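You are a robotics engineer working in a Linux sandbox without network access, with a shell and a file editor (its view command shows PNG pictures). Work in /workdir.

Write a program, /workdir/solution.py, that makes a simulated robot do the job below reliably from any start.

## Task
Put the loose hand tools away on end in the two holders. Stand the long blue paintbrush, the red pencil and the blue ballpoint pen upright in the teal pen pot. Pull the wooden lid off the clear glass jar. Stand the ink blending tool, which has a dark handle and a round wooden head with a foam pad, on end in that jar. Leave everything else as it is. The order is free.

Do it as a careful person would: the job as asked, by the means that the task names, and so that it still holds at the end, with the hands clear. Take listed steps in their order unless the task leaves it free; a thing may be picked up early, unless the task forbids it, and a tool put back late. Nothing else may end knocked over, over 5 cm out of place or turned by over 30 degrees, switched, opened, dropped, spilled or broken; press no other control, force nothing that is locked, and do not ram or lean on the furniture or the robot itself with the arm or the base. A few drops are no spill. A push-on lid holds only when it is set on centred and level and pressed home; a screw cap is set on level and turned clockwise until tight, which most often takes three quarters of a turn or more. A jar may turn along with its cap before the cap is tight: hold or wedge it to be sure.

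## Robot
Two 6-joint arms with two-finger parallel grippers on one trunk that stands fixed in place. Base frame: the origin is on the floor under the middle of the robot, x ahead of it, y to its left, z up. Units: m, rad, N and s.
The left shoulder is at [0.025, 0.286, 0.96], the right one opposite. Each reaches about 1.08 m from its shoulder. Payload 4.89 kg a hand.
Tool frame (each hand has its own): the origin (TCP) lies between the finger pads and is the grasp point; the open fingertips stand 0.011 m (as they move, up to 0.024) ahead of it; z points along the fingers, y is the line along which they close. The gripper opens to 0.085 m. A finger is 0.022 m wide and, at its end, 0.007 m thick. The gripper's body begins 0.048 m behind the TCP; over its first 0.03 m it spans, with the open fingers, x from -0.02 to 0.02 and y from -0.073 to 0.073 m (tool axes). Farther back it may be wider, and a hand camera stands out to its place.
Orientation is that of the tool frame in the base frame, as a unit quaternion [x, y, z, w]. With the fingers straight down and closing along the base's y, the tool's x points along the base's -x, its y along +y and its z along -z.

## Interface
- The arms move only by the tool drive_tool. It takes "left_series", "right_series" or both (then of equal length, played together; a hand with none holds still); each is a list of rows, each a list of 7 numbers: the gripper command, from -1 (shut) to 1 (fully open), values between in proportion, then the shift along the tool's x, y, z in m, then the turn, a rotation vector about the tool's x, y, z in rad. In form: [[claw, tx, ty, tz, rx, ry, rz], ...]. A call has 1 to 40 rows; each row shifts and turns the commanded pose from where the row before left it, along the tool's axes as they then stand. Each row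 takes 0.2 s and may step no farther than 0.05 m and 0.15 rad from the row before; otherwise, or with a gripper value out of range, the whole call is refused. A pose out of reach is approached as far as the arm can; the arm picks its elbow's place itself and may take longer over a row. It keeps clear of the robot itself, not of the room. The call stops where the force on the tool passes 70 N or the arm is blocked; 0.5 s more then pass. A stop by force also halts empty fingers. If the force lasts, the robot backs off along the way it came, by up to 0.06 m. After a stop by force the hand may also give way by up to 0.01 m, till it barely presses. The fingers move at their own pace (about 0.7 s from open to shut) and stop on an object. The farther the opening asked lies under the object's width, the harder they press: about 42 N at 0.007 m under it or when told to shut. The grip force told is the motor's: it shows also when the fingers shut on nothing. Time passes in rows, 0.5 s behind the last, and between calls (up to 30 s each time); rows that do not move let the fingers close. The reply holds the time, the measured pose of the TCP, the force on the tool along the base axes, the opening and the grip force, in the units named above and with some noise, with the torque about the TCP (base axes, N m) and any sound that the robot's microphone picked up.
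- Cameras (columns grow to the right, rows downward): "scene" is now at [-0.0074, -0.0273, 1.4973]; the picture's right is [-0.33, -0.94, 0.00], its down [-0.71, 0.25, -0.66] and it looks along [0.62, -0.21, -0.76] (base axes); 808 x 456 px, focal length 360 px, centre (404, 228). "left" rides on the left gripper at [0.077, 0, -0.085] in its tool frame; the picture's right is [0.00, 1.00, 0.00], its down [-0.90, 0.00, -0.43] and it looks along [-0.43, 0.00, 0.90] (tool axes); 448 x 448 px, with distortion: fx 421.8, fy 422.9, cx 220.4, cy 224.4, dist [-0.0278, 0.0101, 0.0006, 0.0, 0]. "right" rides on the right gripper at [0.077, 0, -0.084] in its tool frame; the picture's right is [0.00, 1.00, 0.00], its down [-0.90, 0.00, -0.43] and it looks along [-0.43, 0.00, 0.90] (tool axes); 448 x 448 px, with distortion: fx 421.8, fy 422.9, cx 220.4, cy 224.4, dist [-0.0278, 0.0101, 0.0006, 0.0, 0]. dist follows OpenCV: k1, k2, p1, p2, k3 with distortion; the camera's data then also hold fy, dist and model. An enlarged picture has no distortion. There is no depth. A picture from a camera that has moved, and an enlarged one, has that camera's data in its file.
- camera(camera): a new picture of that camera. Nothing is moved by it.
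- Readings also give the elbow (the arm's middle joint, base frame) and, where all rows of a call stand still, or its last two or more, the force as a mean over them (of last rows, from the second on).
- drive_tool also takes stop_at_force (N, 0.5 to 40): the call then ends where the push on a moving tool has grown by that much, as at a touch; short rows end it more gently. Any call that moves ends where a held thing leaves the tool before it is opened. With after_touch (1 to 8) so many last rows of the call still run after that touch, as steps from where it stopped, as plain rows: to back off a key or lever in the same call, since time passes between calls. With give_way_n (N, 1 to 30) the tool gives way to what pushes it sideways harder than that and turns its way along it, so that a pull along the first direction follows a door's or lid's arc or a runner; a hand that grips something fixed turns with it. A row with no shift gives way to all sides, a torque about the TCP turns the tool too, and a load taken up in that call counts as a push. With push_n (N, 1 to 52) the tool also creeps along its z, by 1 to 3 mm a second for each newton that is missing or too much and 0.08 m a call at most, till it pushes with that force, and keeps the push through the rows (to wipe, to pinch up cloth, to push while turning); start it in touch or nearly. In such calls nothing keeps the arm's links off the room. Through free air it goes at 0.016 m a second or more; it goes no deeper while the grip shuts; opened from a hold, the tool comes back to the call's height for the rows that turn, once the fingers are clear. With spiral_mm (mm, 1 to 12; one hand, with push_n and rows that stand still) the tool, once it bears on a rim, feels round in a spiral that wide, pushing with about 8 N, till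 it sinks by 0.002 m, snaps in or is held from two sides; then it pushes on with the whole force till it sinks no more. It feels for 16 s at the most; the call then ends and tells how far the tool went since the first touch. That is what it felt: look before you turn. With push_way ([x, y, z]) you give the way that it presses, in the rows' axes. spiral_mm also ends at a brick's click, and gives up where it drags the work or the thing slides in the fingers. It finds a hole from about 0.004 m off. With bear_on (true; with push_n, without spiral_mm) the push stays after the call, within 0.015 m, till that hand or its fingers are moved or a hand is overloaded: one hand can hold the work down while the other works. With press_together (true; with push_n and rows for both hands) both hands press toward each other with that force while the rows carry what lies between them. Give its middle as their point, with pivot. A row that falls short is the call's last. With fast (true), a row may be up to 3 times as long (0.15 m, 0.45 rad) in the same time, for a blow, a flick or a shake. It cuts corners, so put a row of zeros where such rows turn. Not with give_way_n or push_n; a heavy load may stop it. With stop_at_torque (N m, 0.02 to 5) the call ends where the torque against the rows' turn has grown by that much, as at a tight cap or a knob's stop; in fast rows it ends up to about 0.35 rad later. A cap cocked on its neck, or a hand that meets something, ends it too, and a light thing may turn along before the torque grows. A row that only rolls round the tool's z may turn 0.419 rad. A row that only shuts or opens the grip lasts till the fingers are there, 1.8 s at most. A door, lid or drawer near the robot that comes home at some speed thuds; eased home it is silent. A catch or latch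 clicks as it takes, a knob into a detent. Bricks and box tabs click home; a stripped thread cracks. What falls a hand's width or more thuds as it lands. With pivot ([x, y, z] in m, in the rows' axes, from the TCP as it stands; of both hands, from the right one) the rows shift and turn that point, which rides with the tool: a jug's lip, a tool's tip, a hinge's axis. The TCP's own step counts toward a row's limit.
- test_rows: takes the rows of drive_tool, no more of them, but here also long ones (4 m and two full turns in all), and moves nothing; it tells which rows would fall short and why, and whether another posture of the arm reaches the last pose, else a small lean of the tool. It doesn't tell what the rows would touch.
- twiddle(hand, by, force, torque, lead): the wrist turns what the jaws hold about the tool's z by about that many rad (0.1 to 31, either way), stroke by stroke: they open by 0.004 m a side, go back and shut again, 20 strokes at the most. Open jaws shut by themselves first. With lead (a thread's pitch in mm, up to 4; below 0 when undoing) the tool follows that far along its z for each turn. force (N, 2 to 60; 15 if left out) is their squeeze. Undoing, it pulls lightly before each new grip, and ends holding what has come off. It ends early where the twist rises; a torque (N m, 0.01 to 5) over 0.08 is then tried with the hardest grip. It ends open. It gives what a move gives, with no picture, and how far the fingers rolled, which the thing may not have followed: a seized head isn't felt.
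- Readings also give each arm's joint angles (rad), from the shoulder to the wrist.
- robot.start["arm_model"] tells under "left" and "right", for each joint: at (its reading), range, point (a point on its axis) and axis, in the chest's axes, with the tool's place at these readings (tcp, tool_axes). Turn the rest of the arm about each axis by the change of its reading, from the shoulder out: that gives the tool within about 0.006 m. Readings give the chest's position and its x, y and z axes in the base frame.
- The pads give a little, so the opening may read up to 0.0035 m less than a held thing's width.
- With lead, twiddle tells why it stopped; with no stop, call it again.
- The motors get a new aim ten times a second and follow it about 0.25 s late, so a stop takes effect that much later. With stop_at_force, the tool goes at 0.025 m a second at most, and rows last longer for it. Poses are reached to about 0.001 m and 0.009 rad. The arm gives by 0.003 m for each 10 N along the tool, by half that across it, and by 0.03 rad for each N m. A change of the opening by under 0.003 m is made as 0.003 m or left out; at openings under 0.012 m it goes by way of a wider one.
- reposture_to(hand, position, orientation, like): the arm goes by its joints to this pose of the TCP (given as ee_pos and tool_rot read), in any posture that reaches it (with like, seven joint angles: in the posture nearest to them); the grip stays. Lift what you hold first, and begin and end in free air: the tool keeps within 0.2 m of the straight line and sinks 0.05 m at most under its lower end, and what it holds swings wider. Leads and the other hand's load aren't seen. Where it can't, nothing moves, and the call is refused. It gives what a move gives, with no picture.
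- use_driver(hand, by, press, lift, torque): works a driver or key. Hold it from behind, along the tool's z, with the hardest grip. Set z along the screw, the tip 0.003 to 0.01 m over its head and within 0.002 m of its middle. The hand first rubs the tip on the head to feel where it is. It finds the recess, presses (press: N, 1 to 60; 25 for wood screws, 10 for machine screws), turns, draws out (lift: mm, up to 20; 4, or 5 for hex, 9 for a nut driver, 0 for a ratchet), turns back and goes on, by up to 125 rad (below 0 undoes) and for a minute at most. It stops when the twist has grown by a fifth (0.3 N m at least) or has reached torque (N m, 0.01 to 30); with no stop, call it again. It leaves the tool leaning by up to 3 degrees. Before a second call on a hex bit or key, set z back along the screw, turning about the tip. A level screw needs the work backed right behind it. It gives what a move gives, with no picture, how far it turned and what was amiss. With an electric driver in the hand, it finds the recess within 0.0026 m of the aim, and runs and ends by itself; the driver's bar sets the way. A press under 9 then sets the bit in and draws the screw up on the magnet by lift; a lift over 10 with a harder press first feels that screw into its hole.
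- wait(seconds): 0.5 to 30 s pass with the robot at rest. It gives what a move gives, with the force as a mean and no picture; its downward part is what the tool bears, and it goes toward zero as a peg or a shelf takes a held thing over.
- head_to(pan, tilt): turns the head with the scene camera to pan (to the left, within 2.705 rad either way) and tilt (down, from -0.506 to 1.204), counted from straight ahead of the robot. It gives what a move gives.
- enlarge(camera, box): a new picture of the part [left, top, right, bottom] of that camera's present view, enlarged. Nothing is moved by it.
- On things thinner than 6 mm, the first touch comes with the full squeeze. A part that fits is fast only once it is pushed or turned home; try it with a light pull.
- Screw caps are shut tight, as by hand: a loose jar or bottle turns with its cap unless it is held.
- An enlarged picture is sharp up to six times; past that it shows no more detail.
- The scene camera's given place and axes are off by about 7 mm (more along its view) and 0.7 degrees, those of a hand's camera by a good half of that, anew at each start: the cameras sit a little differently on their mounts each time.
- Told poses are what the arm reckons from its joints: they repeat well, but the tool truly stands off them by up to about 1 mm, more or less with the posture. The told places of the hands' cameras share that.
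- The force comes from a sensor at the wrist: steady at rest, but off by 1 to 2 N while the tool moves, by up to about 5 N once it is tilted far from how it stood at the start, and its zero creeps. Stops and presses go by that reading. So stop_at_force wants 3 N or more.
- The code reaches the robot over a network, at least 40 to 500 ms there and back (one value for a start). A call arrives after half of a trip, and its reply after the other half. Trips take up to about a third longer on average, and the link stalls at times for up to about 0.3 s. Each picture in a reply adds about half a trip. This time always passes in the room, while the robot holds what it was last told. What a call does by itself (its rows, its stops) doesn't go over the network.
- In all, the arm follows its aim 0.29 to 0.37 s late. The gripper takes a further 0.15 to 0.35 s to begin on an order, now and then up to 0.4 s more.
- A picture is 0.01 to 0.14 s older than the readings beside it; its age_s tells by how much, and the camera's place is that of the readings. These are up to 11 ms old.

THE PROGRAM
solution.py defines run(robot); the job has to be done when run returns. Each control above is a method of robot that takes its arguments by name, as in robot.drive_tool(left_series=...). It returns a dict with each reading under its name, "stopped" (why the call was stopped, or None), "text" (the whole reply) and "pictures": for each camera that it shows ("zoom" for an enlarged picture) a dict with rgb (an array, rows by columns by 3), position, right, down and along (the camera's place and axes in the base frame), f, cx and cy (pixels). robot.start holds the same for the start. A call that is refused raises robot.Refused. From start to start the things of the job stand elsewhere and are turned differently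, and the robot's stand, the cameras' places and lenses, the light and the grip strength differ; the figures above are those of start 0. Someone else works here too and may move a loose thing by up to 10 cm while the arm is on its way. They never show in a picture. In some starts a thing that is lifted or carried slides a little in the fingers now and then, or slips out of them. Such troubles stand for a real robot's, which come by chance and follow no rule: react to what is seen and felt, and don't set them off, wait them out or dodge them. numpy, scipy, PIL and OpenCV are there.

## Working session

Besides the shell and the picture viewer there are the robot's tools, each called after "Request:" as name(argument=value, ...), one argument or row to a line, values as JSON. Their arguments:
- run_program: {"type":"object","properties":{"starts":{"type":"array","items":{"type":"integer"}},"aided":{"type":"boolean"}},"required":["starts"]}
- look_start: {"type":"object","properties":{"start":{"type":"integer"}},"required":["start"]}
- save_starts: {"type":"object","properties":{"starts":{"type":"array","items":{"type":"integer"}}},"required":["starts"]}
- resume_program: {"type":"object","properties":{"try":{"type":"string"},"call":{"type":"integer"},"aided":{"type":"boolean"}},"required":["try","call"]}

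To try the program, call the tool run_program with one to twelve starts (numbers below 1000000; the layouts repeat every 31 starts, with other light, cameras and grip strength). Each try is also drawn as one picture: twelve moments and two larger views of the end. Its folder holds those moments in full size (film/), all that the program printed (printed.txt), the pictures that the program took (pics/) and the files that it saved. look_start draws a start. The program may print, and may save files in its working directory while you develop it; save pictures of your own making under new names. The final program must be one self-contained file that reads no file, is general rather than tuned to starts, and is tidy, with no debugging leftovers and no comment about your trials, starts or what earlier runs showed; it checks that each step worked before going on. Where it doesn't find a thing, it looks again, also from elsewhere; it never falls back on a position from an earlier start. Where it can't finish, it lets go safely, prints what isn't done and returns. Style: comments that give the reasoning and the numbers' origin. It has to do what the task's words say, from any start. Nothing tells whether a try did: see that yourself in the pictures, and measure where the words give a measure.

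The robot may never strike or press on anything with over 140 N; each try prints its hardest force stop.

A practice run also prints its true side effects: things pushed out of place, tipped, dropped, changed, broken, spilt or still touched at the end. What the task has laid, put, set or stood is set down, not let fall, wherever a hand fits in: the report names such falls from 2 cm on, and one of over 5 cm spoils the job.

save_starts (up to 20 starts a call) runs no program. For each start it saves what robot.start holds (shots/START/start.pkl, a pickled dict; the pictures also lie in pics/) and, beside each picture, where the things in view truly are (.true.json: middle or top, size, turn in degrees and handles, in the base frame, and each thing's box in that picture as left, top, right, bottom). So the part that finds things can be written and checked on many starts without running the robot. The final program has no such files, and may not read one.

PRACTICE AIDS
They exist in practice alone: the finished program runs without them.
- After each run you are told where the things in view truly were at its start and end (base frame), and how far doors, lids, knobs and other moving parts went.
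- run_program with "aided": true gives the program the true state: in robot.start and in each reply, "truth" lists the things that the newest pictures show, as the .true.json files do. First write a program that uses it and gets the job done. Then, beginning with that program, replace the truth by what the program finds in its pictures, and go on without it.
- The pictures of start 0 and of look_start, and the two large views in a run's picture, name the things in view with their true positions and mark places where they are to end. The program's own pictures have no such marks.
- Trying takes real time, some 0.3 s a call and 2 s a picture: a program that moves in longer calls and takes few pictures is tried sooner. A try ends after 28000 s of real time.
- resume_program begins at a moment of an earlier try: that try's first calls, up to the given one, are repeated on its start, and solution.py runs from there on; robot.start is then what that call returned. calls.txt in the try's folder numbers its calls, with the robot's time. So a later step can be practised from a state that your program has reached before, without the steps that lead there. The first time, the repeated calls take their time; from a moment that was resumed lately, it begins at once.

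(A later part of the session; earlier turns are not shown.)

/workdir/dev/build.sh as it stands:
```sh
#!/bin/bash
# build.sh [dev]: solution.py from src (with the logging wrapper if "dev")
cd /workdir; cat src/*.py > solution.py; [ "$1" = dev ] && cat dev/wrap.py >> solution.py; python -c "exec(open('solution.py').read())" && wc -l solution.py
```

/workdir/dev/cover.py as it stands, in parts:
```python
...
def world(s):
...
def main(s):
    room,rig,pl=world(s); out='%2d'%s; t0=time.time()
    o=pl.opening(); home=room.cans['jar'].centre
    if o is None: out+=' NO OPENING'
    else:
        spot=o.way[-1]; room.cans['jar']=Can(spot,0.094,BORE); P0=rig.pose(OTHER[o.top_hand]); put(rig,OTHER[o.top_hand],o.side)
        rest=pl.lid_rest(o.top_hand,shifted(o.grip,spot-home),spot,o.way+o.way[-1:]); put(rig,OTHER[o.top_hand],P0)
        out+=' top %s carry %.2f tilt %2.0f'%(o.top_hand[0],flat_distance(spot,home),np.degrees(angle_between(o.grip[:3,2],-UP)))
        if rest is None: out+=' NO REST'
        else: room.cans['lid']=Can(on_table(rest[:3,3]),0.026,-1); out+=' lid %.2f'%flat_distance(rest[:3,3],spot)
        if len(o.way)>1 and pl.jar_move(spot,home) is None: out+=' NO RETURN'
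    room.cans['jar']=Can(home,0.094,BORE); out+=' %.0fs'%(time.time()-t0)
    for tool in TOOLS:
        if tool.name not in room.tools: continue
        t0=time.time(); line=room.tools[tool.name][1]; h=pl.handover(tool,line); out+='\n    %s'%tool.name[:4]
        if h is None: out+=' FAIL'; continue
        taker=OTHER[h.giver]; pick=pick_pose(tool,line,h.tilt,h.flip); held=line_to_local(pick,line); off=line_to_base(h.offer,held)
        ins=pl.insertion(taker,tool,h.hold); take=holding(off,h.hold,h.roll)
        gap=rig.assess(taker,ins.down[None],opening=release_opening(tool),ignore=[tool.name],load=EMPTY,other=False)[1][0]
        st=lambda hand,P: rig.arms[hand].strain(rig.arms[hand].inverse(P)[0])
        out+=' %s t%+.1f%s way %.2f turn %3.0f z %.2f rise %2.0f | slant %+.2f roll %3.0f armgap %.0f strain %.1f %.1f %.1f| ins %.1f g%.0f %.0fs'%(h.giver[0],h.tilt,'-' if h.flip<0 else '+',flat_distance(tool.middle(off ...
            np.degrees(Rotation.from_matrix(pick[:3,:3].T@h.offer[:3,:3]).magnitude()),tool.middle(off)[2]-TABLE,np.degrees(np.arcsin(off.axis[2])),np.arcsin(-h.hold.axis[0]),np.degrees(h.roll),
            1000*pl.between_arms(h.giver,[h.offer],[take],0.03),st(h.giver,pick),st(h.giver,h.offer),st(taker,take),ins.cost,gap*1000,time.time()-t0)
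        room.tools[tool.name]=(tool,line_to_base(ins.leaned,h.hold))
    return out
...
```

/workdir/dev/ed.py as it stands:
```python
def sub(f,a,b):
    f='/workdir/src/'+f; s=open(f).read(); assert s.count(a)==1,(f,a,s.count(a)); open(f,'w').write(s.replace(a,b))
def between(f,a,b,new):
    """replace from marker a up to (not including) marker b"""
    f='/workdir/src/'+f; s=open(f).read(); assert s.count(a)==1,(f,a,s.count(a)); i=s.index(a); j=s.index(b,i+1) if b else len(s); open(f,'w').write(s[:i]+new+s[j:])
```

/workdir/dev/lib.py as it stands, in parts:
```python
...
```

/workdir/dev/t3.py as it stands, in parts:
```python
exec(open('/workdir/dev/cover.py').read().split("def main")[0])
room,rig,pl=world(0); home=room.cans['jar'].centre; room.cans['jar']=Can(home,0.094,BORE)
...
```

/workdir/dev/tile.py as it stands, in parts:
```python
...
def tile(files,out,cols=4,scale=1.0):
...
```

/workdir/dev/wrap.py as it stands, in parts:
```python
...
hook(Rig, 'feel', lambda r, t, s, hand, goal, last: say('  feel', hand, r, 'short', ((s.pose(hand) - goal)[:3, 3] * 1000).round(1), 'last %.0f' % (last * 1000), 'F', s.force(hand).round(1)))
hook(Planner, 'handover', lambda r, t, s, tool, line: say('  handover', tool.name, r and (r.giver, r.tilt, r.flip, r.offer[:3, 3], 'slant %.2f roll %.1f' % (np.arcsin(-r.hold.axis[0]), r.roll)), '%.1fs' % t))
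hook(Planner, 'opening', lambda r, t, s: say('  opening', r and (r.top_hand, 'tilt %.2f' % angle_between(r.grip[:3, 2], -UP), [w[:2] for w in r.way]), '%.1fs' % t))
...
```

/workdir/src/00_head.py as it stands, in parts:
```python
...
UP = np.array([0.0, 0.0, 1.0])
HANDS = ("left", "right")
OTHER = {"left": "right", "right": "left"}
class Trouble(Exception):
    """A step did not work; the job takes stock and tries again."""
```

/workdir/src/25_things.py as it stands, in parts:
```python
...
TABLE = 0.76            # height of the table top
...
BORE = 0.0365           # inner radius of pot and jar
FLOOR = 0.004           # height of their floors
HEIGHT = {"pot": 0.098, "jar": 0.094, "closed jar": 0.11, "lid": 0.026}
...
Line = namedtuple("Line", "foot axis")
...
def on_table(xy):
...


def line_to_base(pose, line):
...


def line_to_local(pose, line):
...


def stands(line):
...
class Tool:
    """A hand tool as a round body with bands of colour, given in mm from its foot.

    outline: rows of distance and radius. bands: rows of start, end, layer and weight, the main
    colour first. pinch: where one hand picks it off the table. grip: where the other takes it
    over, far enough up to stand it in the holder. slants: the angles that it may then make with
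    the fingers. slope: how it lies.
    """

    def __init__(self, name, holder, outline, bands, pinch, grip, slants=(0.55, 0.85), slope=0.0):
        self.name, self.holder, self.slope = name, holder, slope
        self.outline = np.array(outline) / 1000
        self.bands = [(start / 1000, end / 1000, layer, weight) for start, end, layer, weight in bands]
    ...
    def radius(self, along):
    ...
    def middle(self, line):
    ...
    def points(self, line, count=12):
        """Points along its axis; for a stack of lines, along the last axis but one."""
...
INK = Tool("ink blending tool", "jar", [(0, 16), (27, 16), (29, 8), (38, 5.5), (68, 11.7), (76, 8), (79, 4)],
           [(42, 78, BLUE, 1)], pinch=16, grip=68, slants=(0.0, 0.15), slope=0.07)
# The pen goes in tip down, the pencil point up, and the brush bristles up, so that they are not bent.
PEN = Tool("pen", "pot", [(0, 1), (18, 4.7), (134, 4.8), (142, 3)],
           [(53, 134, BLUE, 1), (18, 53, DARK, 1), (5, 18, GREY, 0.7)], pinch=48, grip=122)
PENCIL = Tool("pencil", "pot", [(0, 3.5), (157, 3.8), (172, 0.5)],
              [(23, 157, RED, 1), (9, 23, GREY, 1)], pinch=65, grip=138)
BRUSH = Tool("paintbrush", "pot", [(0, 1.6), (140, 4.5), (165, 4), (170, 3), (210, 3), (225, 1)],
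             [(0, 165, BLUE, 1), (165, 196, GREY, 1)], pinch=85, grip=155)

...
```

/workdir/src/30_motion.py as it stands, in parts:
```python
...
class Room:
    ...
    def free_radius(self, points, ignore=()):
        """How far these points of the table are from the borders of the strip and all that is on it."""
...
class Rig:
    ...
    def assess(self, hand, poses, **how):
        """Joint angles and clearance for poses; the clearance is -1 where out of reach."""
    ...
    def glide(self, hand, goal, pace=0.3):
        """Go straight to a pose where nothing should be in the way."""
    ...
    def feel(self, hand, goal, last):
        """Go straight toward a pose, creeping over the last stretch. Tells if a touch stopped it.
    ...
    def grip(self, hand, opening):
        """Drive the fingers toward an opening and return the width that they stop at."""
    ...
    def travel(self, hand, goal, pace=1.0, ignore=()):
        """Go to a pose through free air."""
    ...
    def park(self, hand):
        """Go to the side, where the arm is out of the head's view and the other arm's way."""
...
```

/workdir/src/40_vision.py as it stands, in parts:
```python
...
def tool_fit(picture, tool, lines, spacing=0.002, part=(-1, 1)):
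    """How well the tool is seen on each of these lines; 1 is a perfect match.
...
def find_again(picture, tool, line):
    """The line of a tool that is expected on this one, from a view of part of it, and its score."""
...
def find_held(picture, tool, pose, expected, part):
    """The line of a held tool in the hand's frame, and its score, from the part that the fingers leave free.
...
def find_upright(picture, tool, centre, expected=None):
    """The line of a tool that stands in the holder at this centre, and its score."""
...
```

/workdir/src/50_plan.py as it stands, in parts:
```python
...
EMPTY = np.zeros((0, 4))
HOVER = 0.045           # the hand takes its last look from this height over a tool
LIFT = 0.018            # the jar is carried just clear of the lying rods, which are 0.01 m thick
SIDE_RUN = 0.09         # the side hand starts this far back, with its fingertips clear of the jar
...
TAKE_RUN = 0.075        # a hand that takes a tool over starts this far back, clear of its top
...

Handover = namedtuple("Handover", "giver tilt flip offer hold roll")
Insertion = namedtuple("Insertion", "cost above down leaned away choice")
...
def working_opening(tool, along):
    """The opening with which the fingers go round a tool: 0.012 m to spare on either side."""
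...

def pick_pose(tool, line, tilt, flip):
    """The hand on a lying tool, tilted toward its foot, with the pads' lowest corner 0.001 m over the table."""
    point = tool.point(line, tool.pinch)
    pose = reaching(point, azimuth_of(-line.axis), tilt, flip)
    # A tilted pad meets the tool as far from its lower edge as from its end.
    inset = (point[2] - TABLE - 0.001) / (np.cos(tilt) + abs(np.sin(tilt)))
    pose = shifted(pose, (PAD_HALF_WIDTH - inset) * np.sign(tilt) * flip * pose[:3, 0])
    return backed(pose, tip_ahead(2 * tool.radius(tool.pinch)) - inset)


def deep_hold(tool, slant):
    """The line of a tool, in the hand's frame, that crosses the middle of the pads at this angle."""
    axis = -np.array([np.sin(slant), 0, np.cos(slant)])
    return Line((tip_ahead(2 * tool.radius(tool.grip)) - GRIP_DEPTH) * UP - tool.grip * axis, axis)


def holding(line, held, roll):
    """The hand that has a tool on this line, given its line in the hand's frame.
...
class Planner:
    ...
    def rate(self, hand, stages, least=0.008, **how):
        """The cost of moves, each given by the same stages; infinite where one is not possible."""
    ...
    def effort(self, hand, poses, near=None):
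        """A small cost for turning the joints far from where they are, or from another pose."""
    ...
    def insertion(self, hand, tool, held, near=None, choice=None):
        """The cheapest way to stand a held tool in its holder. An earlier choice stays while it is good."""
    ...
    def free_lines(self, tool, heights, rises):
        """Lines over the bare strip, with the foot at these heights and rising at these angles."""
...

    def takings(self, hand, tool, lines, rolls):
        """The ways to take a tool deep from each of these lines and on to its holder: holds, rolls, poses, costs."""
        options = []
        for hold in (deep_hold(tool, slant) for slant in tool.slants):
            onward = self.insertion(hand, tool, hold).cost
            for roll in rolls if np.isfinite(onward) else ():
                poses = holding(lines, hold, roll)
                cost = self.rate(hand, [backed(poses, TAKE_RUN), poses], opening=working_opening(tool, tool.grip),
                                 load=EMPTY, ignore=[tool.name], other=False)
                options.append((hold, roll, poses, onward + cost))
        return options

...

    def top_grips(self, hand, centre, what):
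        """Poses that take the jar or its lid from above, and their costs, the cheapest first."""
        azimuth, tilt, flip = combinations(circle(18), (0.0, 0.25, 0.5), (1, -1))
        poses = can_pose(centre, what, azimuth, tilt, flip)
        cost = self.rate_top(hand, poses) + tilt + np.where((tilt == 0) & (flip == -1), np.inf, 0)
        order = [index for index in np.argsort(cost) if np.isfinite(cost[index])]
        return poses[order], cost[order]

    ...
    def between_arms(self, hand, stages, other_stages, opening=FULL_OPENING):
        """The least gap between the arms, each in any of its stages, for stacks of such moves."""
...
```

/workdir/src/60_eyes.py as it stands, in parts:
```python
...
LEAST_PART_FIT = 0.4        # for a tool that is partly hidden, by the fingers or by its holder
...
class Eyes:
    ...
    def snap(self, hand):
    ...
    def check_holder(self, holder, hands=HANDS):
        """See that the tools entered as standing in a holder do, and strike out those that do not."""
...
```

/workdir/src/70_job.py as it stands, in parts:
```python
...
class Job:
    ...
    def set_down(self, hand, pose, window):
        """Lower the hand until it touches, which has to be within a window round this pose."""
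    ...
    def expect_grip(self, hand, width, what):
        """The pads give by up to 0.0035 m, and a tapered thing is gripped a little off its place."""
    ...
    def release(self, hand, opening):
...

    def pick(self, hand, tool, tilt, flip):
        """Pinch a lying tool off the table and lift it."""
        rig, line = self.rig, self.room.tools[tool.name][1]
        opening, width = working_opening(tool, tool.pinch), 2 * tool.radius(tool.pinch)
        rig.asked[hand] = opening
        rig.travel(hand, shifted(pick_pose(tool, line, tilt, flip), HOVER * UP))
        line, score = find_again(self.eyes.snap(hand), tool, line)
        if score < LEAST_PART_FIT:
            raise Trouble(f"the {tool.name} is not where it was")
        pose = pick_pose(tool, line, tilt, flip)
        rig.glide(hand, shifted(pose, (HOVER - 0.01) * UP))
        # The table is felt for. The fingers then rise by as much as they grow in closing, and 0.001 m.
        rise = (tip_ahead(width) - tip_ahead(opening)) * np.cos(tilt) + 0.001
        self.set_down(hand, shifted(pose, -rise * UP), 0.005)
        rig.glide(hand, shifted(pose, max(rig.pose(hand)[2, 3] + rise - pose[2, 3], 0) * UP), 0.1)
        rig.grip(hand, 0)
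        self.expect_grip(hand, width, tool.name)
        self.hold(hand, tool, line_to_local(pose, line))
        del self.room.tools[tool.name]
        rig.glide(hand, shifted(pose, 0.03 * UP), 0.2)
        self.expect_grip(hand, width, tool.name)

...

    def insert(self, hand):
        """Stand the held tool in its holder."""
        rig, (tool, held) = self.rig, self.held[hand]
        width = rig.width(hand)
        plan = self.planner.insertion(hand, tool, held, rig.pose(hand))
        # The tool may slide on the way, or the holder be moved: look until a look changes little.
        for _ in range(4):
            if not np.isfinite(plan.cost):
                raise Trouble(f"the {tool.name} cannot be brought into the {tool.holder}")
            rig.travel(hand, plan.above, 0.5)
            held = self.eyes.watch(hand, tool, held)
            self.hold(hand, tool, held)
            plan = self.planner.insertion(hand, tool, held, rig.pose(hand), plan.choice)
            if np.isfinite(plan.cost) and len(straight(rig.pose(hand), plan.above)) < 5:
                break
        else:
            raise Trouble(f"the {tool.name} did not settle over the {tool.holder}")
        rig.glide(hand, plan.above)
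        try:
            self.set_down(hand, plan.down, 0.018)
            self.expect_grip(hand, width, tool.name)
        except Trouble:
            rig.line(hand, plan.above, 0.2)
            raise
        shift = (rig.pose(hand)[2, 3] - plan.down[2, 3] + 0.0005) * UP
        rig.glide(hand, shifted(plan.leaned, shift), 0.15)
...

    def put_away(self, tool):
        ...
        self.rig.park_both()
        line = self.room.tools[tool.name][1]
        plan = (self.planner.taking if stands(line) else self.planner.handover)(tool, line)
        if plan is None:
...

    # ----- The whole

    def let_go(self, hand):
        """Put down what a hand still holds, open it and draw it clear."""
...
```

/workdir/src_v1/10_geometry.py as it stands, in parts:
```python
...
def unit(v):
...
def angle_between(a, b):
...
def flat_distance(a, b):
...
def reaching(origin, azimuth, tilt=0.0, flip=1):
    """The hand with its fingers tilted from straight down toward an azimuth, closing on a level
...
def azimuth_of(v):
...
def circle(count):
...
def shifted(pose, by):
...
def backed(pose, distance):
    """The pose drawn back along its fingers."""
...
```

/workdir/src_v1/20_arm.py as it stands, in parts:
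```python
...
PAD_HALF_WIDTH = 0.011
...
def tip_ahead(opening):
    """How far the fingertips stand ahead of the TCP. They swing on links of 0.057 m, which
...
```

```bash
cd /workdir && export OMP_NUM_THREADS=1 OPENBLAS_NUM_THREADS=1; grep "pain\| pen " /tmp/cover.txt | cut -c5-150 | sort; cat > /tmp/t.py <<'EOF'
import sys; sys.path.insert(0,'/workdir/dev')
from cover import *
room,rig,pl=world(5); print(room.edge,room.cans,room.tools['paintbrush'][1])
for tilt in (0,-.3,.3,-.6,.6):
    for f in (1,-1):
        p=pick_pose(BRUSH,room.tools['paintbrush'][1],tilt,f)
        print(tilt,f,[rig.assess(h,np.stack([p,shifted(p,HOVER*UP)]),low=True,opening=.03,ignore=['paintbrush'],other=False)[1] for h in HANDS])
EOF
python /tmp/t.py
```

```text
pain FAIL
pain l t+0.0+ way 0.01 turn  38 z 0.08 rise 23 | slant +0.55 roll   0 armgap 42 strain 0.0 0.0 0.1| ins 1.5 g23 2s
pain l t+0.0+ way 0.02 turn   3 z 0.04 rise  0 | slant +0.55 roll   0 armgap 42 strain 0.0 0.0 0.0| ins 1.6 g23 3s
pain l t+0.0+ way 0.02 turn  69 z 0.12 rise 46 | slant +0.55 roll  90 armgap 45 strain 0.0 0.0 0.0| ins 1.6 g23 2s
pain l t+0.0+ way 0.02 turn  95 z 0.08 rise 23 | slant +0.85 roll  90 armgap 44 strain 0.0 0.0 0.0| ins 1.5 g16 4s
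pain l t+0.0+ way 0.03 turn  95 z 0.08 rise 23 | slant +0.55 roll   0 armgap 42 strain 0.0 0.0 0.0| ins 1.5 g16 5s
pain l t+0.0+ way 0.04 turn   8 z 0.04 rise  0 | slant -0.85 roll 180 armgap 42 strain 0.0 0.0 0.0| ins 1.7 g16 4s
pain l t+0.0+ way 0.04 turn  55 z 0.04 rise  0 | slant -0.85 roll 180 armgap 42 strain 0.0 0.0 0.0| ins 1.7 g16 3s
pain l t+0.0+ way 0.05 turn  23 z 0.08 rise 23 | slant +0.55 roll   0 armgap 42 strain 0.0 0.0 0.0| ins 1.6 g23 2s
pain l t+0.0+ way 0.05 turn  35 z 0.08 rise 23 | slant +0.55 roll   0 armgap 42 strain 0.0 0.0 0.0| ins 1.5 g23 3s
pain l t+0.0+ way 0.05 turn 115 z 0.08 rise 23 | slant +0.55 roll   0 armgap 42 strain 0.0 0.0 0.0| ins 1.4 g23 5s
pain l t+0.0+ way 0.06 turn  74 z 0.08 rise 23 | slant +0.55 roll   0 armgap 42 strain 0.0 0.0 0.0| ins 1.4 g16 5s
pain l t+0.0+ way 0.07 turn   5 z 0.04 rise  0 | slant -0.85 roll 180 armgap 42 strain 0.1 0.0 0.0| ins 1.6 g15 2s
pain l t+0.0+ way 0.07 turn  23 z 0.08 rise 23 | slant +0.55 roll   0 armgap 42 strain 0.0 0.0 0.0| ins 1.5 g23 2s
pain l t+0.0+ way 0.07 turn  77 z 0.12 rise 46 | slant +0.55 roll  90 armgap 45 strain 0.0 0.0 0.0| ins 1.5 g23 2s
pain l t+0.0+ way 0.13 turn  60 z 0.04 rise  0 | slant -0.85 roll 180 armgap 42 strain 0.0 0.0 0.0| ins 1.5 g17 3s
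pain l t+0.0+ way 0.15 turn  55 z 0.09 rise  0 | slant +0.85 roll 270 armgap 44 strain 0.5 0.0 0.0| ins 1.6 g16 3s
pain l t+0.0- way 0.02 turn  69 z 0.08 rise 23 | slant +0.85 roll  90 armgap 44 strain 0.0 0.0 0.0| ins 1.5 g16 6s
pain l t+0.0- way 0.03 turn  23 z 0.08 rise 23 | slant -0.55 roll 180 armgap 34 strain 0.0 0.0 0.0| ins 1.6 g15 4s
pain l t+0.0- way 0.07 turn  63 z 0.08 rise 23 | slant +0.85 roll  90 armgap 44 strain 0.0 0.0 0.0| ins 1.6 g13 1s
pain l t+0.0- way 0.12 turn  67 z 0.08 rise 23 | slant -0.85 roll  90 armgap 44 strain 0.0 0.0 0.0| ins 1.4 g17 5s
pain l t+0.3+ way 0.02 turn   8 z 0.04 rise  0 | slant -0.85 roll 180 armgap 41 strain 0.0 0.0 0.0| ins 1.5 g11 3s
pain l t-0.3+ way 0.11 turn  23 z 0.08 rise 23 | slant +0.55 roll   0 armgap 35 strain 0.0 0.0 0.0| ins 1.5 g16 2s
pain r t+0.0+ way 0.02 turn   1 z 0.04 rise  0 | slant -0.85 roll 180 armgap 42 strain 0.0 0.0 0.0| ins 1.5 g16 5s
pain r t+0.0+ way 0.02 turn   1 z 0.04 rise  0 | slant -0.85 roll 180 armgap 42 strain 0.0 0.0 0.0| ins 1.5 g16 6s
pain r t+0.0+ way 0.03 turn   8 z 0.04 rise  0 | slant -0.85 roll 180 armgap 42 strain 0.0 0.0 0.0| ins 1.6 g15 4s
pain r t+0.0+ way 0.03 turn  23 z 0.08 rise 23 | slant +0.85 roll 270 armgap 44 strain 0.0 0.0 0.0| ins 1.2 g31 4s
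pain r t+0.0+ way 0.05 turn  10 z 0.04 rise  0 | slant +0.55 roll   0 armgap 42 strain 0.1 0.0 0.0| ins 1.5 g22 6s
pain r t+0.0- way 0.01 turn  32 z 0.08 rise 23 | slant +0.85 roll 270 armgap 44 strain 0.0 0.0 0.0| ins 1.6 g12 5s
pain r t+0.0- way 0.04 turn  23 z 0.08 rise 23 | slant +0.85 roll 270 armgap 44 strain 0.0 0.0 0.0| ins 1.6 g15 4s
pain r t-0.3+ way 0.05 turn   1 z 0.04 rise  0 | slant +0.85 roll   0 armgap 36 strain 0.0 0.0 0.0| ins 1.6 g12 4s
pen l t+0.0+ way 0.01 turn  27 z 0.04 rise  0 | slant -0.85 roll 180 armgap 46 strain 0.0 0.0 0.0| ins 0.5 g19 6s
pen l t+0.0+ way 0.06 turn  36 z 0.07 rise 23 | slant -0.85 roll 180 armgap 46 strain 0.0 0.0 0.0| ins 0.5 g19 5s
pen l t+0.6+ way 0.11 turn  27 z 0.07 rise 23 | slant +0.55 roll  90 armgap 34 strain 0.3 0.0 0.0| ins 0.6 g16 4s
pen l t-0.3+ way 0.02 turn  39 z 0.07 rise 23 | slant +0.85 roll   0 armgap 40 strain 0.0 0.0 0.0| ins 0.5 g19 6s
pen l t-0.3+ way 0.04 turn  26 z 0.07 rise 23 | slant +0.85 roll   0 armgap 40 strain 0.0 0.0 0.0| ins 0.5 g19 5s
pen r t+0.0+ way 0.03 turn  16 z 0.04 rise  0 | slant -0.85 roll 180 armgap 46 strain 0.0 0.0 0.0| ins 0.6 g17 7s
pen r t+0.0+ way 0.06 turn  29 z 0.07 rise 23 | slant +0.85 roll 270 armgap 48 strain 0.0 0.0 0.0| ins 0.5 g19 4s
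pen r t+0.0+ way 0.07 turn  32 z 0.07 rise 23 | slant +0.85 roll 270 armgap 48 strain 0.0 0.0 0.0| ins 0.6 g19 3s
pen r t+0.0+ way 0.09 turn   4 z 0.04 rise  0 | slant -0.85 roll 180 armgap 46 strain 0.0 0.0 0.0| ins 0.5 g19 6s
pen r t+0.0+ way 0.15 turn 144 z 0.07 rise 23 | slant +0.85 roll 270 armgap 48 strain 0.0 0.0 0.0| ins 0.5 g19 3s
pen r t+0.0+ way 0.17 turn  93 z 0.07 rise 23 | slant +0.85 roll 270 armgap 48 strain 0.0 0.0 0.0| ins 0.6 g19 4s
pen r t+0.0+ way 0.23 turn  54 z 0.04 rise  0 | slant -0.85 roll 180 armgap 46 strain 0.0 0.0 0.0| ins 0.5 g17 3s
pen r t+0.0- way 0.02 turn  25 z 0.07 rise 23 | slant +0.85 roll 270 armgap 48 strain 0.0 0.0 0.0| ins 0.5 g15 6s
pen r t+0.0- way 0.03 turn  42 z 0.07 rise 23 | slant -0.55 roll 180 armgap 37 strain 0.0 0.0 0.0| ins 0.6 g17 4s
pen r t+0.0- way 0.03 turn  42 z 0.07 rise 23 | slant -0.85 roll 270 armgap 48 strain 0.0 0.0 0.0| ins 0.5 g19 3s
pen r t+0.0- way 0.03 turn  51 z 0.07 rise 23 | slant +0.55 roll 270 armgap 48 strain 0.0 0.0 0.0| ins 0.6 g15 4s
pen r t+0.0- way 0.03 turn  69 z 0.07 rise 23 | slant +0.55 roll 270 armgap 48 strain 0.0 0.0 0.0| ins 0.6 g17 3s
pen r t+0.0- way 0.05 turn  72 z 0.12 rise 23 | slant +0.85 roll  90 armgap 48 strain 0.0 0.0 0.0| ins 0.5 g19 3s
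pen r t+0.0- way 0.06 turn  23 z 0.07 rise 23 | slant +0.85 roll  90 armgap 48 strain 0.0 0.0 0.0| ins 0.5 g19 4s
pen r t+0.0- way 0.08 turn  57 z 0.07 rise 23 | slant -0.55 roll 270 armgap 48 strain 0.0 0.0 0.0| ins 0.6 g15 2s
pen r t+0.0- way 0.09 turn  23 z 0.07 rise 23 | slant +0.85 roll 270 armgap 48 strain 0.0 0.0 0.0| ins 0.7 g16 2s
pen r t+0.0- way 0.09 turn  28 z 0.07 rise 23 | slant +0.85 roll 270 armgap 48 strain 0.0 0.0 0.0| ins 0.5 g19 4s
pen r t+0.0- way 0.09 turn 104 z 0.12 rise 23 | slant -0.85 roll 270 armgap 48 strain 0.0 0.0 0.0| ins 0.5 g19 4s
pen r t+0.0- way 0.10 turn  82 z 0.07 rise 23 | slant +0.85 roll  90 armgap 48 strain 0.0 0.0 0.0| ins 0.5 g19 5s
pen r t+0.0- way 0.11 turn  25 z 0.07 rise 23 | slant -0.55 roll 270 armgap 48 strain 0.0 0.0 0.0| ins 0.6 g17 3s
pen r t+0.0- way 0.13 turn  24 z 0.07 rise 23 | slant +0.85 roll  90 armgap 48 strain 0.0 0.0 0.0| ins 0.5 g19 4s
pen r t+0.0- way 0.13 turn  58 z 0.09 rise 46 | slant +0.85 roll 270 armgap 48 strain 0.0 0.0 0.0| ins 0.5 g19 4s
pen r t+0.0- way 0.18 turn  37 z 0.07 rise 23 | slant +0.85 roll 270 armgap 48 strain 0.0 0.0 0.0| ins 0.5 g19 4s
pen r t+0.0- way 0.19 turn 144 z 0.07 rise 23 | slant +0.85 roll 270 armgap 48 strain 0.0 0.0 0.0| ins 0.6 g17 3s
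pen r t+0.0- way 0.21 turn  36 z 0.07 rise 23 | slant +0.85 roll  90 armgap 48 strain 0.0 0.0 0.0| ins 0.5 g19 3s
pen r t-0.3+ way 0.13 turn  11 z 0.04 rise  0 | slant +0.85 roll   0 armgap 40 strain 0.0 0.0 0.0| ins 0.5 g19 2s
0.634 {'pot': Can(centre=array([ 0.676, -0.195,  0.76 ]), height=0.098, bore=0.0365), 'jar': Can(centre=array([ 0.783, -0.075,  0.76 ]), height=0.11, bore=-1)} Line(foot=array([0.86 , 0.024, 0.764]), axis=array([-0.07 , -0.998,  0.   ]))
0 1 [array([-1., -1.]), array([-0.025, -0.013])]
0 -1 [array([-1., -1.]), array([-0.025, -0.013])]
-0.3 1 [array([-0.014, -0.01 ]), array([-0.014, -0.01 ])]
-0.3 -1 [array([-0.014, -0.01 ]), array([-0.014, -0.01 ])]
0.3 1 [array([-1., -1.]), array([-0.031, -0.015])]
0.3 -1 [array([-1., -1.]), array([-0.031, -0.015])]
-0.6 1 [array([-0.002, -0.002]), array([-1., -1.])]
-0.6 -1 [array([-0.002, -0.002]), array([-1., -1.])]
0.6 1 [array([-1., -1.]), array([-0.024, -0.015])]
0.6 -1 [array([-1., -1.]), array([-0.024, -0.015])]
```

```bash
cd /workdir && export OMP_NUM_THREADS=1 OPENBLAS_NUM_THREADS=1; cat > /tmp/e3.py <<'EOF'
exec(open('/workdir/dev/ed.py').read())
sub('25_things.py', "pinch: where one hand picks it off the table. grip", "pinches: where one hand may pick it off the table, the best place first. grip")
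sub('25_things.py', "bands, pinch, grip, depth=16", "bands, pinches, grip, depth=16")
sub('25_things.py', "self.pinch, self.grip, self.depth = pinch / 1000, grip / 1000, depth / 1000", "self.pinches, self.grip, self.depth = np.array(pinches) / 1000, grip / 1000, depth / 1000")
sub('25_things.py', "pinch=16, grip=68", "pinches=(16, 68), grip=68")
sub('25_things.py', "pinch=48, grip=122", "pinches=(48, 28, 66, 130), grip=122")
sub('25_things.py', "pinch=65, grip=138", "pinches=(65, 35, 12, 100, 145), grip=138")
sub('25_things.py', "pinch=85, grip=155", "pinches=(85, 55, 30, 140, 185), grip=155")
sub('50_plan.py', 'Handover = namedtuple("Handover", "giver tilt flip offer hold roll")', '''# A grip on a lying tool, `along` from its foot and tilted toward that.
Pinch = namedtuple("Pinch", "hand along tilt flip")
Taking = namedtuple("Taking", "hand hold roll")
Handover = namedtuple("Handover", "pinch offer taking")''')
between('50_plan.py', 'def pick_pose(tool, line', 'def deep_hold', '''def pick_pose(tool, line, pinch):
    """The hand on a lying tool, with the pads' lowest corner 0.001 m over the table."""
    point = tool.point(line, pinch.along)
    pose = reaching(point, azimuth_of(-line.axis), pinch.tilt, pinch.flip)
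    # A tilted pad meets the tool as far from its lower edge as from its end.
    inset = (point[2] - TABLE - 0.001) / (np.cos(pinch.tilt) + abs(np.sin(pinch.tilt)))
    pose = shifted(pose, (PAD_HALF_WIDTH - inset) * np.sign(pinch.tilt) * pinch.flip * pose[:3, 0])
    return backed(pose, tip_ahead(2 * tool.radius(pinch.along)) - inset)


''')
between('50_plan.py', '    def takings(self, hand', '    def top_grips(', '''    def rate_round(self, hand, tool, along, stages, **how):
        """The cost of moves with the open fingers round a tool, wherever the other arm is."""
        return self.rate(hand, stages, opening=working_opening(tool, along), load=EMPTY, ignore=[tool.name],
                         other=False, **how)

    def pinches(self, tool, line):
        """The ways to pick a lying tool up, each with its cost, the cheapest first."""
        options = []
        for pinch in itertools.starmap(Pinch, itertools.product(HANDS, tool.pinches, TILTS, (1, -1))):
            pose = pick_pose(tool, line, pinch)
            cost = self.rate_round(pinch.hand, tool, pinch.along, [shifted(pose, HOVER * UP), pose], low=True)
            if np.isfinite(cost):
                options.append((cost + abs(pinch.tilt) + 15 * abs(pinch.along - tool.pinches[0]), pinch))
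        return sorted(options)

    def takings(self, hand, tool, lines, rolls):
        """The ways to take a tool deep from these lines and on to its holder, each with its poses and costs."""
        options = []
        for hold in (deep_hold(tool, slant) for slant in tool.slants):
            onward = self.insertion(hand, tool, hold).cost
            for roll in rolls if np.isfinite(onward) else ():
                poses = holding(lines, hold, roll)
                cost = self.rate_round(hand, tool, tool.grip, [backed(poses, TAKE_RUN), poses])
                options.append((Taking(hand, hold, roll), poses, onward + cost))
        return options

    def taking(self, tool, line):
        """How to take a tool that stands on the table, or None."""
        options = [option for hand in HANDS for option in self.takings(hand, tool, line, circle(12))]
        taking, _, cost = min(options, key=lambda option: option[2], default=(None, None, np.inf))
        return taking if np.isfinite(cost) else None

    def offers(self, tool, line, pinch, lines):
        """The poses in which a hand offers a tool on these lines, and the costs; a slip would drop it from there."""
        pick, middles = pick_pose(tool, line, pinch), tool.middle(lines)
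        poses = holding(lines, line_to_local(pick, line), np.pi * (pinch.flip < 0))
        way = 1.5 * flat_distance(middles, tool.middle(line)) + 2.5 * self.effort(pinch.hand, poses, pick)
        return poses, (self.rate_round(pinch.hand, tool, pinch.along, [backed(poses, HOVER), poses])
                       + way + 4 * (middles[:, 2] - TABLE))

    def handover(self, tool, line):
        """How one hand picks a lying tool up and the other takes it from there, or None.

        The table leaves the fingertips only 0.003 m of a rod to pinch, too little for a safe
        carry. So that grip is used for a short, low way, and the other hand's deep one for the rest.
        """
        lines = self.free_lines(tool, (0.035, 0.09), (0.0, 0.4, 0.8))
        pinches = [(cost, pinch) for cost, pinch in self.pinches(tool, line) if tool.grip - pinch.along > 0.05]
        best = np.inf, None
        for giver in HANDS:
            own = [(cost, pinch) for cost, pinch in pinches if pinch.hand == giver][:8]
            options = self.takings(OTHER[giver], tool, lines, circle(4)) if own else []
            if not options:
                continue
            takings, takes, take_costs = zip(*options)
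            offers, offer_costs = zip(*(self.offers(tool, line, pinch, lines) for _, pinch in own))
            offers, takes = np.array(offers), np.array(takes)
            costs = (np.array([[cost] for cost, _ in own]) + offer_costs)[:, None] + take_costs
            # Last, the two arms have to keep clear of each other.
            order = np.argsort(costs, axis=None)[:min(np.isfinite(costs).sum(), 6000)]
            for start in range(0, len(order), 300):
                giving, taking, index = np.unravel_index(order[start:start + 300], costs.shape)
                total = costs[giving, taking, index]
                if total[0] >= best[0]:
                    break
                offer, take = offers[giving, index], takes[taking, index]
                gap = self.between_arms(giver, [offer, backed(offer, HOVER)], [take, backed(take, TAKE_RUN)],
                                        working_opening(tool, tool.pinches[0]))
                total = np.where(gap > 0.008, total + np.clip(1 - gap / 0.03, 0, 1) ** 2, np.inf)
                pick = np.argmin(total)
                if total[pick] < best[0]:
                    best = total[pick], Handover(own[giving[pick]][1], offer[pick], takings[taking[pick]])
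        return best[1]

    def laying(self, hand, tool, held):
        """A pose in which the hand has its tool on a free part of the table, as flat as can be, or None."""
        lines = self.free_lines(tool, (0.0,), (0.0, 0.25, 0.6, 1.0, np.pi / 2))
        rise = lines.axis[:, 2] * ((lines.axis[:, 2] < 0.99) | (tool is not INK))       # it stands by itself
        crowding = np.clip(1 - self.room.free_radius(tool.points(lines, 6)).min(-1) / 0.08, 0, 1)
        poses = np.concatenate([holding(lines, held, roll) for roll in (0, np.pi)])
        cost = (np.tile(4 * rise + 2 * crowding, 2) + 2.5 * self.effort(hand, poses)
                + self.rate(hand, [shifted(poses, HOVER * UP), poses], low=True))
        return poses[np.argmin(cost)] if np.isfinite(cost).any() else None

''')
sub('50_plan.py', "LIFT = 0.018 ", "TILTS = (0.0, -0.3, 0.3, -0.6, 0.6)     # of a hand that picks a tool up; more would bring its body to the table\nLIFT = 0.018 ")
between('70_job.py', '    def pick(self, hand, tool', '    def insert(self, hand):', '''    def pick(self, tool, pinch):
        """Pinch a lying tool off the table and lift it."""
        rig, hand, line = self.rig, pinch.hand, self.room.tools[tool.name][1]
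        opening, width = working_opening(tool, pinch.along), 2 * tool.radius(pinch.along)
        rig.asked[hand] = opening
        rig.travel(hand, shifted(pick_pose(tool, line, pinch), HOVER * UP))
        line, score = find_again(self.eyes.snap(hand), tool, line)
        if score < LEAST_PART_FIT:
            raise Trouble(f"the {tool.name} is not where it was")
        pose = pick_pose(tool, line, pinch)
        rig.glide(hand, shifted(pose, (HOVER - 0.01) * UP))
        # The table is felt for. The fingers then rise by as much as they grow in closing, and 0.001 m.
        rise = (tip_ahead(width) - tip_ahead(opening)) * np.cos(pinch.tilt) + 0.001
        self.set_down(hand, shifted(pose, -rise * UP), 0.005)
        rig.glide(hand, shifted(pose, max(rig.pose(hand)[2, 3] + rise - pose[2, 3], 0) * UP), 0.1)
        rig.grip(hand, 0)
        self.expect_grip(hand, width, tool.name)
        self.hold(hand, tool, line_to_local(pose, line))
        del self.room.tools[tool.name]
        rig.glide(hand, shifted(pose, 0.03 * UP), 0.2)
        self.expect_grip(hand, width, tool.name)

    def take(self, tool, taking, pinch=None):
        """Take a tool deep between the pads: from the other hand's pinch, or else from where it stands."""
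        rig, (hand, hold, roll), giver = self.rig, taking, OTHER[taking.hand]
        line = line_to_base(rig.pose(giver), self.held[giver][1]) if pinch else self.room.tools[tool.name][1]
        opening = rig.asked[hand] = working_opening(tool, tool.grip)
        rig.travel(hand, backed(holding(line, hold, roll), TAKE_RUN))
        picture = self.eyes.snap(hand)
        if pinch:
            held, score = find_held(picture, tool, rig.pose(giver), self.held[giver][1], (pinch.along + 0.018, 1))
            line = line_to_base(rig.pose(giver), held)
        else:
            line, score = find_again(picture, tool, line)
        if score < LEAST_PART_FIT:
            raise Trouble(f"the {tool.name} is not where the {hand} hand was to take it")
        pose = holding(line, hold, roll)
        rig.glide(hand, backed(pose, TAKE_RUN - 0.01))
        try:
            if rig.feel(hand, pose, 0.005):
                raise Trouble(f"the fingers met something at the {tool.name}")
            rig.grip(hand, 0)
            self.expect_grip(hand, 2 * tool.radius(tool.grip), tool.name)
        except Trouble:
            rig.grip(hand, opening)
            rig.line(hand, backed(pose, TAKE_RUN), 0.2)
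            raise
        self.hold(hand, tool, hold)
        if pinch:
            self.release(giver, working_opening(tool, pinch.along))
            rig.glide(giver, backed(rig.pose(giver), HOVER))
            rig.park(giver)
        else:
            del self.room.tools[tool.name]
            rig.glide(hand, shifted(pose, 0.03 * UP), 0.2)
        self.expect_grip(hand, 2 * tool.radius(tool.grip), tool.name)

    def grasp(self, tool):
        """Get a tool into a deep grip. Returns the hand, or None if it could only be laid in a freer place."""
        line = self.room.tools[tool.name][1]
        if stands(line):
            taking = self.planner.taking(tool, line)
            if taking:
                self.take(tool, taking)
                return taking.hand
        elif plan := self.planner.handover(tool, line):
            self.pick(tool, plan.pinch)
            self.rig.travel(plan.pinch.hand, plan.offer, 0.6)
            self.take(tool, plan.taking, plan.pinch)
            return plan.taking.hand
        elif pinches := self.planner.pinches(tool, line):
            self.pick(tool, pinches[0][1])
            self.let_go(pinches[0][1].hand)
            return None
        raise Trouble(f"no hand can take the {tool.name}")

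''')
between('70_job.py', '        line = self.room.tools[tool.name][1]\n        plan = (self.planner.taking', '    # ----- The whole', '''        hand = self.grasp(tool)
        if hand:
            self.insert(hand)
            self.rig.park(hand)
            self.eyes.check_holder(tool.holder)

''')
s=open('/workdir/dev/cover.py').read()
s=s.replace("taker=OTHER[h.giver]; pick=pick_pose(tool,line,h.tilt,h.flip)","h=type('H',(),dict(giver=h.pinch.hand,pinch=h.pinch,tilt=h.pinch.tilt,flip=h.pinch.flip,offer=h.offer,hold=h.taking.hold,roll=h.taking.roll)); taker=OTHER[h.giver]; pick=pick_pose(tool,line,h.pinch); out+=' @%.0f'%(1000*h.pinch.along)")
open('/workdir/dev/cover.py','w').write(s)
s=open('/workdir/dev/wrap.py').read()
s=s.replace("r and (r.giver, r.tilt, r.flip, r.offer[:3, 3], 'slant %.2f roll %.1f' % (np.arcsin(-r.hold.axis[0]), r.roll))","r and '%s @%.3f t%.1f f%d' % r.pinch, r and r.offer[:3, 3], r and 'slant %.2f roll %.1f' % (np.arcsin(-r.taking.hold.axis[0]), r.taking.roll)")
open('/workdir/dev/wrap.py','w').write(s)
EOF
python /tmp/e3.py; time python dev/cover.py 5 0; dev/build.sh dev
```

```text
 5 top l carry 0.00 tilt 14 lid 0.14 1s
    ink  @16 l t+0.0+ way 0.07 turn  76 z 0.08 rise 46 | slant +0.15 roll  90 armgap 31 strain 0.0 0.0 0.0| ins 0.9 g2 5s
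    pen @48 r t+0.0- way 0.09 turn  28 z 0.07 rise 23 | slant +0.85 roll 270 armgap 48 strain 0.0 0.0 0.0| ins 0.5 g19 4s
    penc @65 r t+0.0+ way 0.02 turn  27 z 0.04 rise  0 | slant -0.85 roll 180 armgap 45 strain 0.0 0.0 0.0| ins 0.8 g26 8s
    pain @30 l t-0.3+ way 0.03 turn  23 z 0.14 rise 23 | slant -0.55 roll 180 armgap 90 strain 0.0 0.0 0.0| ins 1.4 g21 5s
 0 top l carry 0.00 tilt 14 lid 0.69 1s
    ink  @16 l t+0.0+ way 0.10 turn  76 z 0.08 rise 46 | slant -0.00 roll   0 armgap 29 strain 0.0 0.0 0.0| ins 0.8 g3 3s
    pen @48 r t+0.0+ way 0.13 turn  58 z 0.09 rise 46 | slant +0.85 roll 270 armgap 48 strain 0.0 0.0 0.0| ins 0.5 g19 5s
    penc @65 r t+0.0+ way 0.03 turn   4 z 0.04 rise  0 | slant -0.85 roll 180 armgap 45 strain 0.0 0.0 0.0| ins 0.8 g22 9s
    pain @85 r t+0.0+ way 0.05 turn  10 z 0.04 rise  0 | slant +0.55 roll   0 armgap 42 strain 0.1 0.0 0.0| ins 1.5 g22 7s
2085 solution.py
real	0m26.168s
user	0m46.304s
sys	0m1.446s
```

```bash
cd /workdir && cat > /tmp/e4.py <<'EOF'
exec(open('/workdir/dev/ed.py').read())
between('40_vision.py', 'def find_upright(', '    feet, tops = (np.arange', '''def find_upright(picture, tool, centre, expected):
    """The line of a tool that stands in the holder at this centre, and its score."""
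    height = HEIGHT[tool.holder]
    part = (height, 1) if tool.holder == "pot" else (-1, 1)      # the pot hides the lower part

    def lines(places):
        foot = on_table(centre[:2] + places[..., :2]) + FLOOR * UP
        return Line(foot, unit(on_table(centre[:2] + places[..., 2:]) + height * UP - foot))

    def score(places, spacing=0.002):
        found = lines(places)
        at_floor, at_rim = np.linalg.norm(places[..., :2], axis=-1), np.linalg.norm(places[..., 2:], axis=-1)
        fit = tool_fit(picture, tool, found, spacing, part) - 30 * np.maximum(np.maximum(at_floor, at_rim) - BORE, 0)
        # One view leaves the depth open. Of equal fits, take the one nearest to how the tool was
        # left, and a rod that rests on the rim.
        loose = np.maximum(BORE - tool.girth - 0.003 - at_rim, 0) * (tool.holder == "pot")
        return fit - 0.15 * angle_between(found.axis, expected.axis) - 2 * flat_distance(found.foot, expected.foot) - 3 * loose

''')
EOF
python /tmp/e4.py; dev/build.sh dev
```

```text
2086 solution.py
```

Request:
run_program(
  starts=[0,3,5,114],
  aided=true,
)

```text
start 0: the program ran to its end; ended at 647 s after 244 calls; force stops 0; side effects: none; picture: runs/015_start0/film.png
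truly, at the start (base frame, m): art brush middle [0.757, 0.169, 0.765], turned 50.0 degrees; teal pen pot middle [0.813, -0.047, 0.809], turned 179.0 degrees; pencil middle [0.659, -0.019, 0.764], turned 116.0 degrees; pen middle [0.683, -0.549, 0.765], turned -156.0 degrees; glass storage jar middle [0.718, -0.233, 0.807], turned -22.0 degrees; ink blending tool middle [0.744, 0.31, 0.775], turned -90.0 degrees; lid middle [0.718, -0.233, 0.857], turned -22.0 degrees
truly, at the end (base frame, m): art brush middle [0.831, -0.062, 0.857], turned -32.0 degrees; teal pen pot middle [0.807, -0.045, 0.809], turned 178.0 degrees; pencil middle [0.829, -0.039, 0.839], turned 58.0 degrees; pen middle [0.819, -0.026, 0.831], turned -143.0 degrees; glass storage jar middle [0.719, -0.232, 0.807], turned -22.0 degrees; ink blending tool middle [0.718, -0.233, 0.805], turned -171.0 degrees; lid middle [0.673, 0.451, 0.773], turned -22.0 degrees
truly, parts that move: bottom page margin turns from -150 (shut) to 150 (open) degrees: 0 at the start, 0 to 0 on the way, 0 at the end; lower page margin turns from -150 (shut) to 150 (open) degrees: -0 at the start, -0 to -0 on the way, -0 at the end; embossing folder lid turns from 0 (shut) to 78 (open) degrees: -0 at the start, -0 to -0 on the way, -0 at the end; press bed slides from 0 (shut) to 165 (open) mm: 0 at the start, 0 to 0 on the way, 0 at the end
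The job is done.
calls 244 pics 71 real 1056 cpu 104

start 3: the program ran to its end; ended at 917 s after 358 calls; force stops 0; side effects: none; picture: runs/015_start3/film.png
truly, at the start (base frame, m): art brush middle [0.87, 0.013, 0.765], turned 89.0 degrees; teal pen pot middle [0.704, -0.039, 0.809], turned -159.0 degrees; pencil middle [0.679, 0.199, 0.764], turned 124.0 degrees; pen middle [0.852, -0.376, 0.765], turned 38.0 degrees; glass storage jar middle [0.7, -0.436, 0.807], turned 179.0 degrees; ink blending tool middle [0.794, 0.31, 0.775], turned -90.0 degrees; lid middle [0.7, -0.436, 0.857], turned 179.0 degrees
truly, at the end (base frame, m): art brush middle [0.682, -0.019, 0.857], turned 139.0 degrees; teal pen pot middle [0.704, -0.038, 0.809], turned -159.0 degrees; pencil middle [0.718, -0.052, 0.837], turned -12.0 degrees; pen middle [0.71, -0.029, 0.824], turned 176.0 degrees; glass storage jar middle [0.705, -0.434, 0.807], turned 179.0 degrees; ink blending tool middle [0.704, -0.439, 0.805], turned 144.0 degrees
truly, parts that move: bottom page margin turns from -150 (shut) to 150 (open) degrees: 0 at the start, 0 to 0 on the way, 0 at the end; lower page margin turns from -150 (shut) to 150 (open) degrees: -0 at the start, -0 to -0 on the way, -0 at the end; embossing folder lid turns from 0 (shut) to 78 (open) degrees: -0 at the start, -0 to -0 on the way, -0 at the end; press bed slides from 0 (shut) to 165 (open) mm: 0 at the start, 0 to 0 on the way, 0 at the end; press crank turns from 0 (shut) to 360 (open) degrees: 0 at the start, 0 to 0 on the way, 0 at the end; dotted tape end turns from -70 (shut) to 70 (open) degrees: -0 at the start, -0 to -0 on the way, -0 at the end
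Could not pull the lid off the jar: the left arm fell 0.31 m short
Could not stand the paintbrush in the pot: the paintbrush is not in the left hand
Could not stand the paintbrush in the pot: the paintbrush is not in the left hand
Could not stand the paintbrush in the pot: the paintbrush is not in the right hand
The job is done.
calls 358 pics 97 real 1431 cpu 135

start 5: the program ran to its end; ended at 1385 s after 575 calls; force stops 0; side effects: none; picture: runs/015_start5/film.png
truly, at the start (base frame, m): art brush middle [0.852, -0.088, 0.765], turned -94.0 degrees; teal pen pot middle [0.676, -0.195, 0.809], turned 147.0 degrees; pencil middle [0.701, 0.115, 0.764], turned 63.0 degrees; pen middle [0.661, -0.509, 0.765], turned -74.0 degrees; glass storage jar middle [0.783, -0.075, 0.807], turned -94.0 degrees; ink blending tool middle [0.794, 0.26, 0.775], turned -90.0 degrees; lid middle [0.783, -0.075, 0.857], turned -94.0 degrees
truly, at the end (base frame, m): art brush middle [0.661, -0.169, 0.857], turned 109.0 degrees; teal pen pot middle [0.677, -0.194, 0.809], turned 147.0 degrees; pencil middle [0.655, -0.193, 0.838], turned -139.0 degrees; pen middle [0.677, -0.186, 0.823], turned -152.0 degrees; glass storage jar middle [0.783, -0.075, 0.807], turned -94.0 degrees; ink blending tool middle [0.794, 0.26, 0.775], turned -90.0 degrees; lid middle [0.783, -0.075, 0.857], turned -94.0 degrees; bottom page margin middle [0.99, -0.172, 0.762], turned to 0.0 degrees (shut -150.0, open 150.0); lower page margin middle [1.036, -0.171, 0.762], turned to -0.0 degrees (shut -150.0, open 150.0); beige camera print card middle [1.05, 0.006, 0.762], turned -90.0 degrees; blue banner die-cut middle [1.044, 0.054, 0.762], turned -90.0 degrees
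truly, parts that move: embossing folder lid turns from 0 (shut) to 78 (open) degrees: -0 at the start, -0 to -0 on the way, -0 at the end; press bed slides from 0 (shut) to 165 (open) mm: 0 at the start, 0 to 0 on the way, 0 at the end; press crank turns from 0 (shut) to 360 (open) degrees: 0 at the start, 0 to 0 on the way, 0 at the end; bottom page margin turns from -150 (shut) to 150 (open) degrees: 0 at the start, 0 to 0 on the way, 0 at the end; lower page margin turns from -150 (shut) to 150 (open) degrees: -0 at the start, -0 to -0 on the way, -0 at the end; leaf tape end turns from -70 (shut) to 70 (open) degrees: 0 at the start, 0 to 0 on the way, 0 at the end; punch lever turns from 0 (shut) to 15 (open) degrees: -0 at the start, -0 to -0 on the way, -0 at the end; punch catch drawer slides from 0 (shut) to 100 (open) mm: 0 at the start, 0 to 0 on the way, 0 at the end
Could not calibrate the cameras: the pot was not found
Could not pull the lid off the jar: the jar is not where it was
Could not pull the lid off the jar: the jar was not found
Could not pull the lid off the jar: the jar is not in the right hand
Could not stand the pen in the pot: the fingers met something at the pen
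Could not stand the pen in the pot: the fingers met something at the pen
Could not stand the pencil in the pot: the pencil is not where the right hand was to take it
Could not stand the paintbrush in the pot: the pot was not found
Could not stand the paintbrush in the pot: the pot was not found
Could not stand the paintbrush in the pot: the pot was not found
Could not pull the lid off the jar: the jar is not where it was
Could not pull the lid off the jar: the jar is not where it was
Could not pull the lid off the jar: the jar is not where it was
Could not stand the paintbrush in the pot: no clear way for the right arm
Could not survey the table: no clear way for the right arm
Could not survey the table: no clear way for the right arm
Could not survey the table: no clear way for the right arm
Could not survey the table: no clear way for the right arm
Could not survey the table: no clear way for the right arm
Could not survey the table: no clear way for the right arm
Could not survey the table: no clear way for the right arm
Not done: pull the lid off the jar; stand the ink blending tool in the jar; take a last look at the holders
calls 575 pics 202 real 1949 cpu 235

start 114: the program ran to its end; ended at 967 s after 354 calls; force stops 0; side effects: none; picture: runs/015_start114/film.png
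truly, at the start (base frame, m): art brush middle [0.878, 0.114, 0.765], turned -89.0 degrees; teal pen pot middle [0.826, -0.061, 0.809], turned -173.0 degrees; pencil middle [0.784, 0.093, 0.764], turned -124.0 degrees; pen middle [0.865, -0.385, 0.765], turned 22.0 degrees; glass storage jar middle [0.814, -0.17, 0.807], turned -112.0 degrees; ink blending tool middle [0.844, 0.31, 0.775], turned -90.0 degrees
truly, at the end (base frame, m): art brush middle [0.855, -0.07, 0.857], turned -32.0 degrees; teal pen pot middle [0.826, -0.06, 0.809], turned -173.0 degrees; pencil middle [0.808, -0.081, 0.846], turned -120.0 degrees; pen middle [0.83, -0.083, 0.832], turned 125.0 degrees; glass storage jar middle [0.815, -0.17, 0.807], turned -112.0 degrees; ink blending tool middle [0.805, -0.156, 0.805], turned -111.0 degrees; lid middle [0.762, 0.453, 0.773], turned -112.0 degrees
truly, parts that move: bottom page margin turns from -150 (shut) to 150 (open) degrees: 0 at the start, 0 to 0 on the way, 0 at the end; lower page margin turns from -150 (shut) to 150 (open) degrees: -0 at the start, -0 to -0 on the way, -0 at the end; embossing folder lid turns from 0 (shut) to 78 (open) degrees: -0 at the start, -0 to -0 on the way, -0 at the end; press bed slides from 0 (shut) to 165 (open) mm: 0 at the start, 0 to 0 on the way, 0 at the end; press crank turns from 0 (shut) to 360 (open) degrees: 0 at the start, 0 to 0 on the way, 0 at the end
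Could not stand the pen in the pot: the pen is not in the left hand
Could not stand the pencil in the pot: the fingers met something at the pencil
Could not stand the pencil in the pot: the fingers met something at the pencil
Could not stand the pencil in the pot: the pencil is not where the right hand was to take it
The job is done.
calls 354 pics 95 real 1458 cpu 132
```

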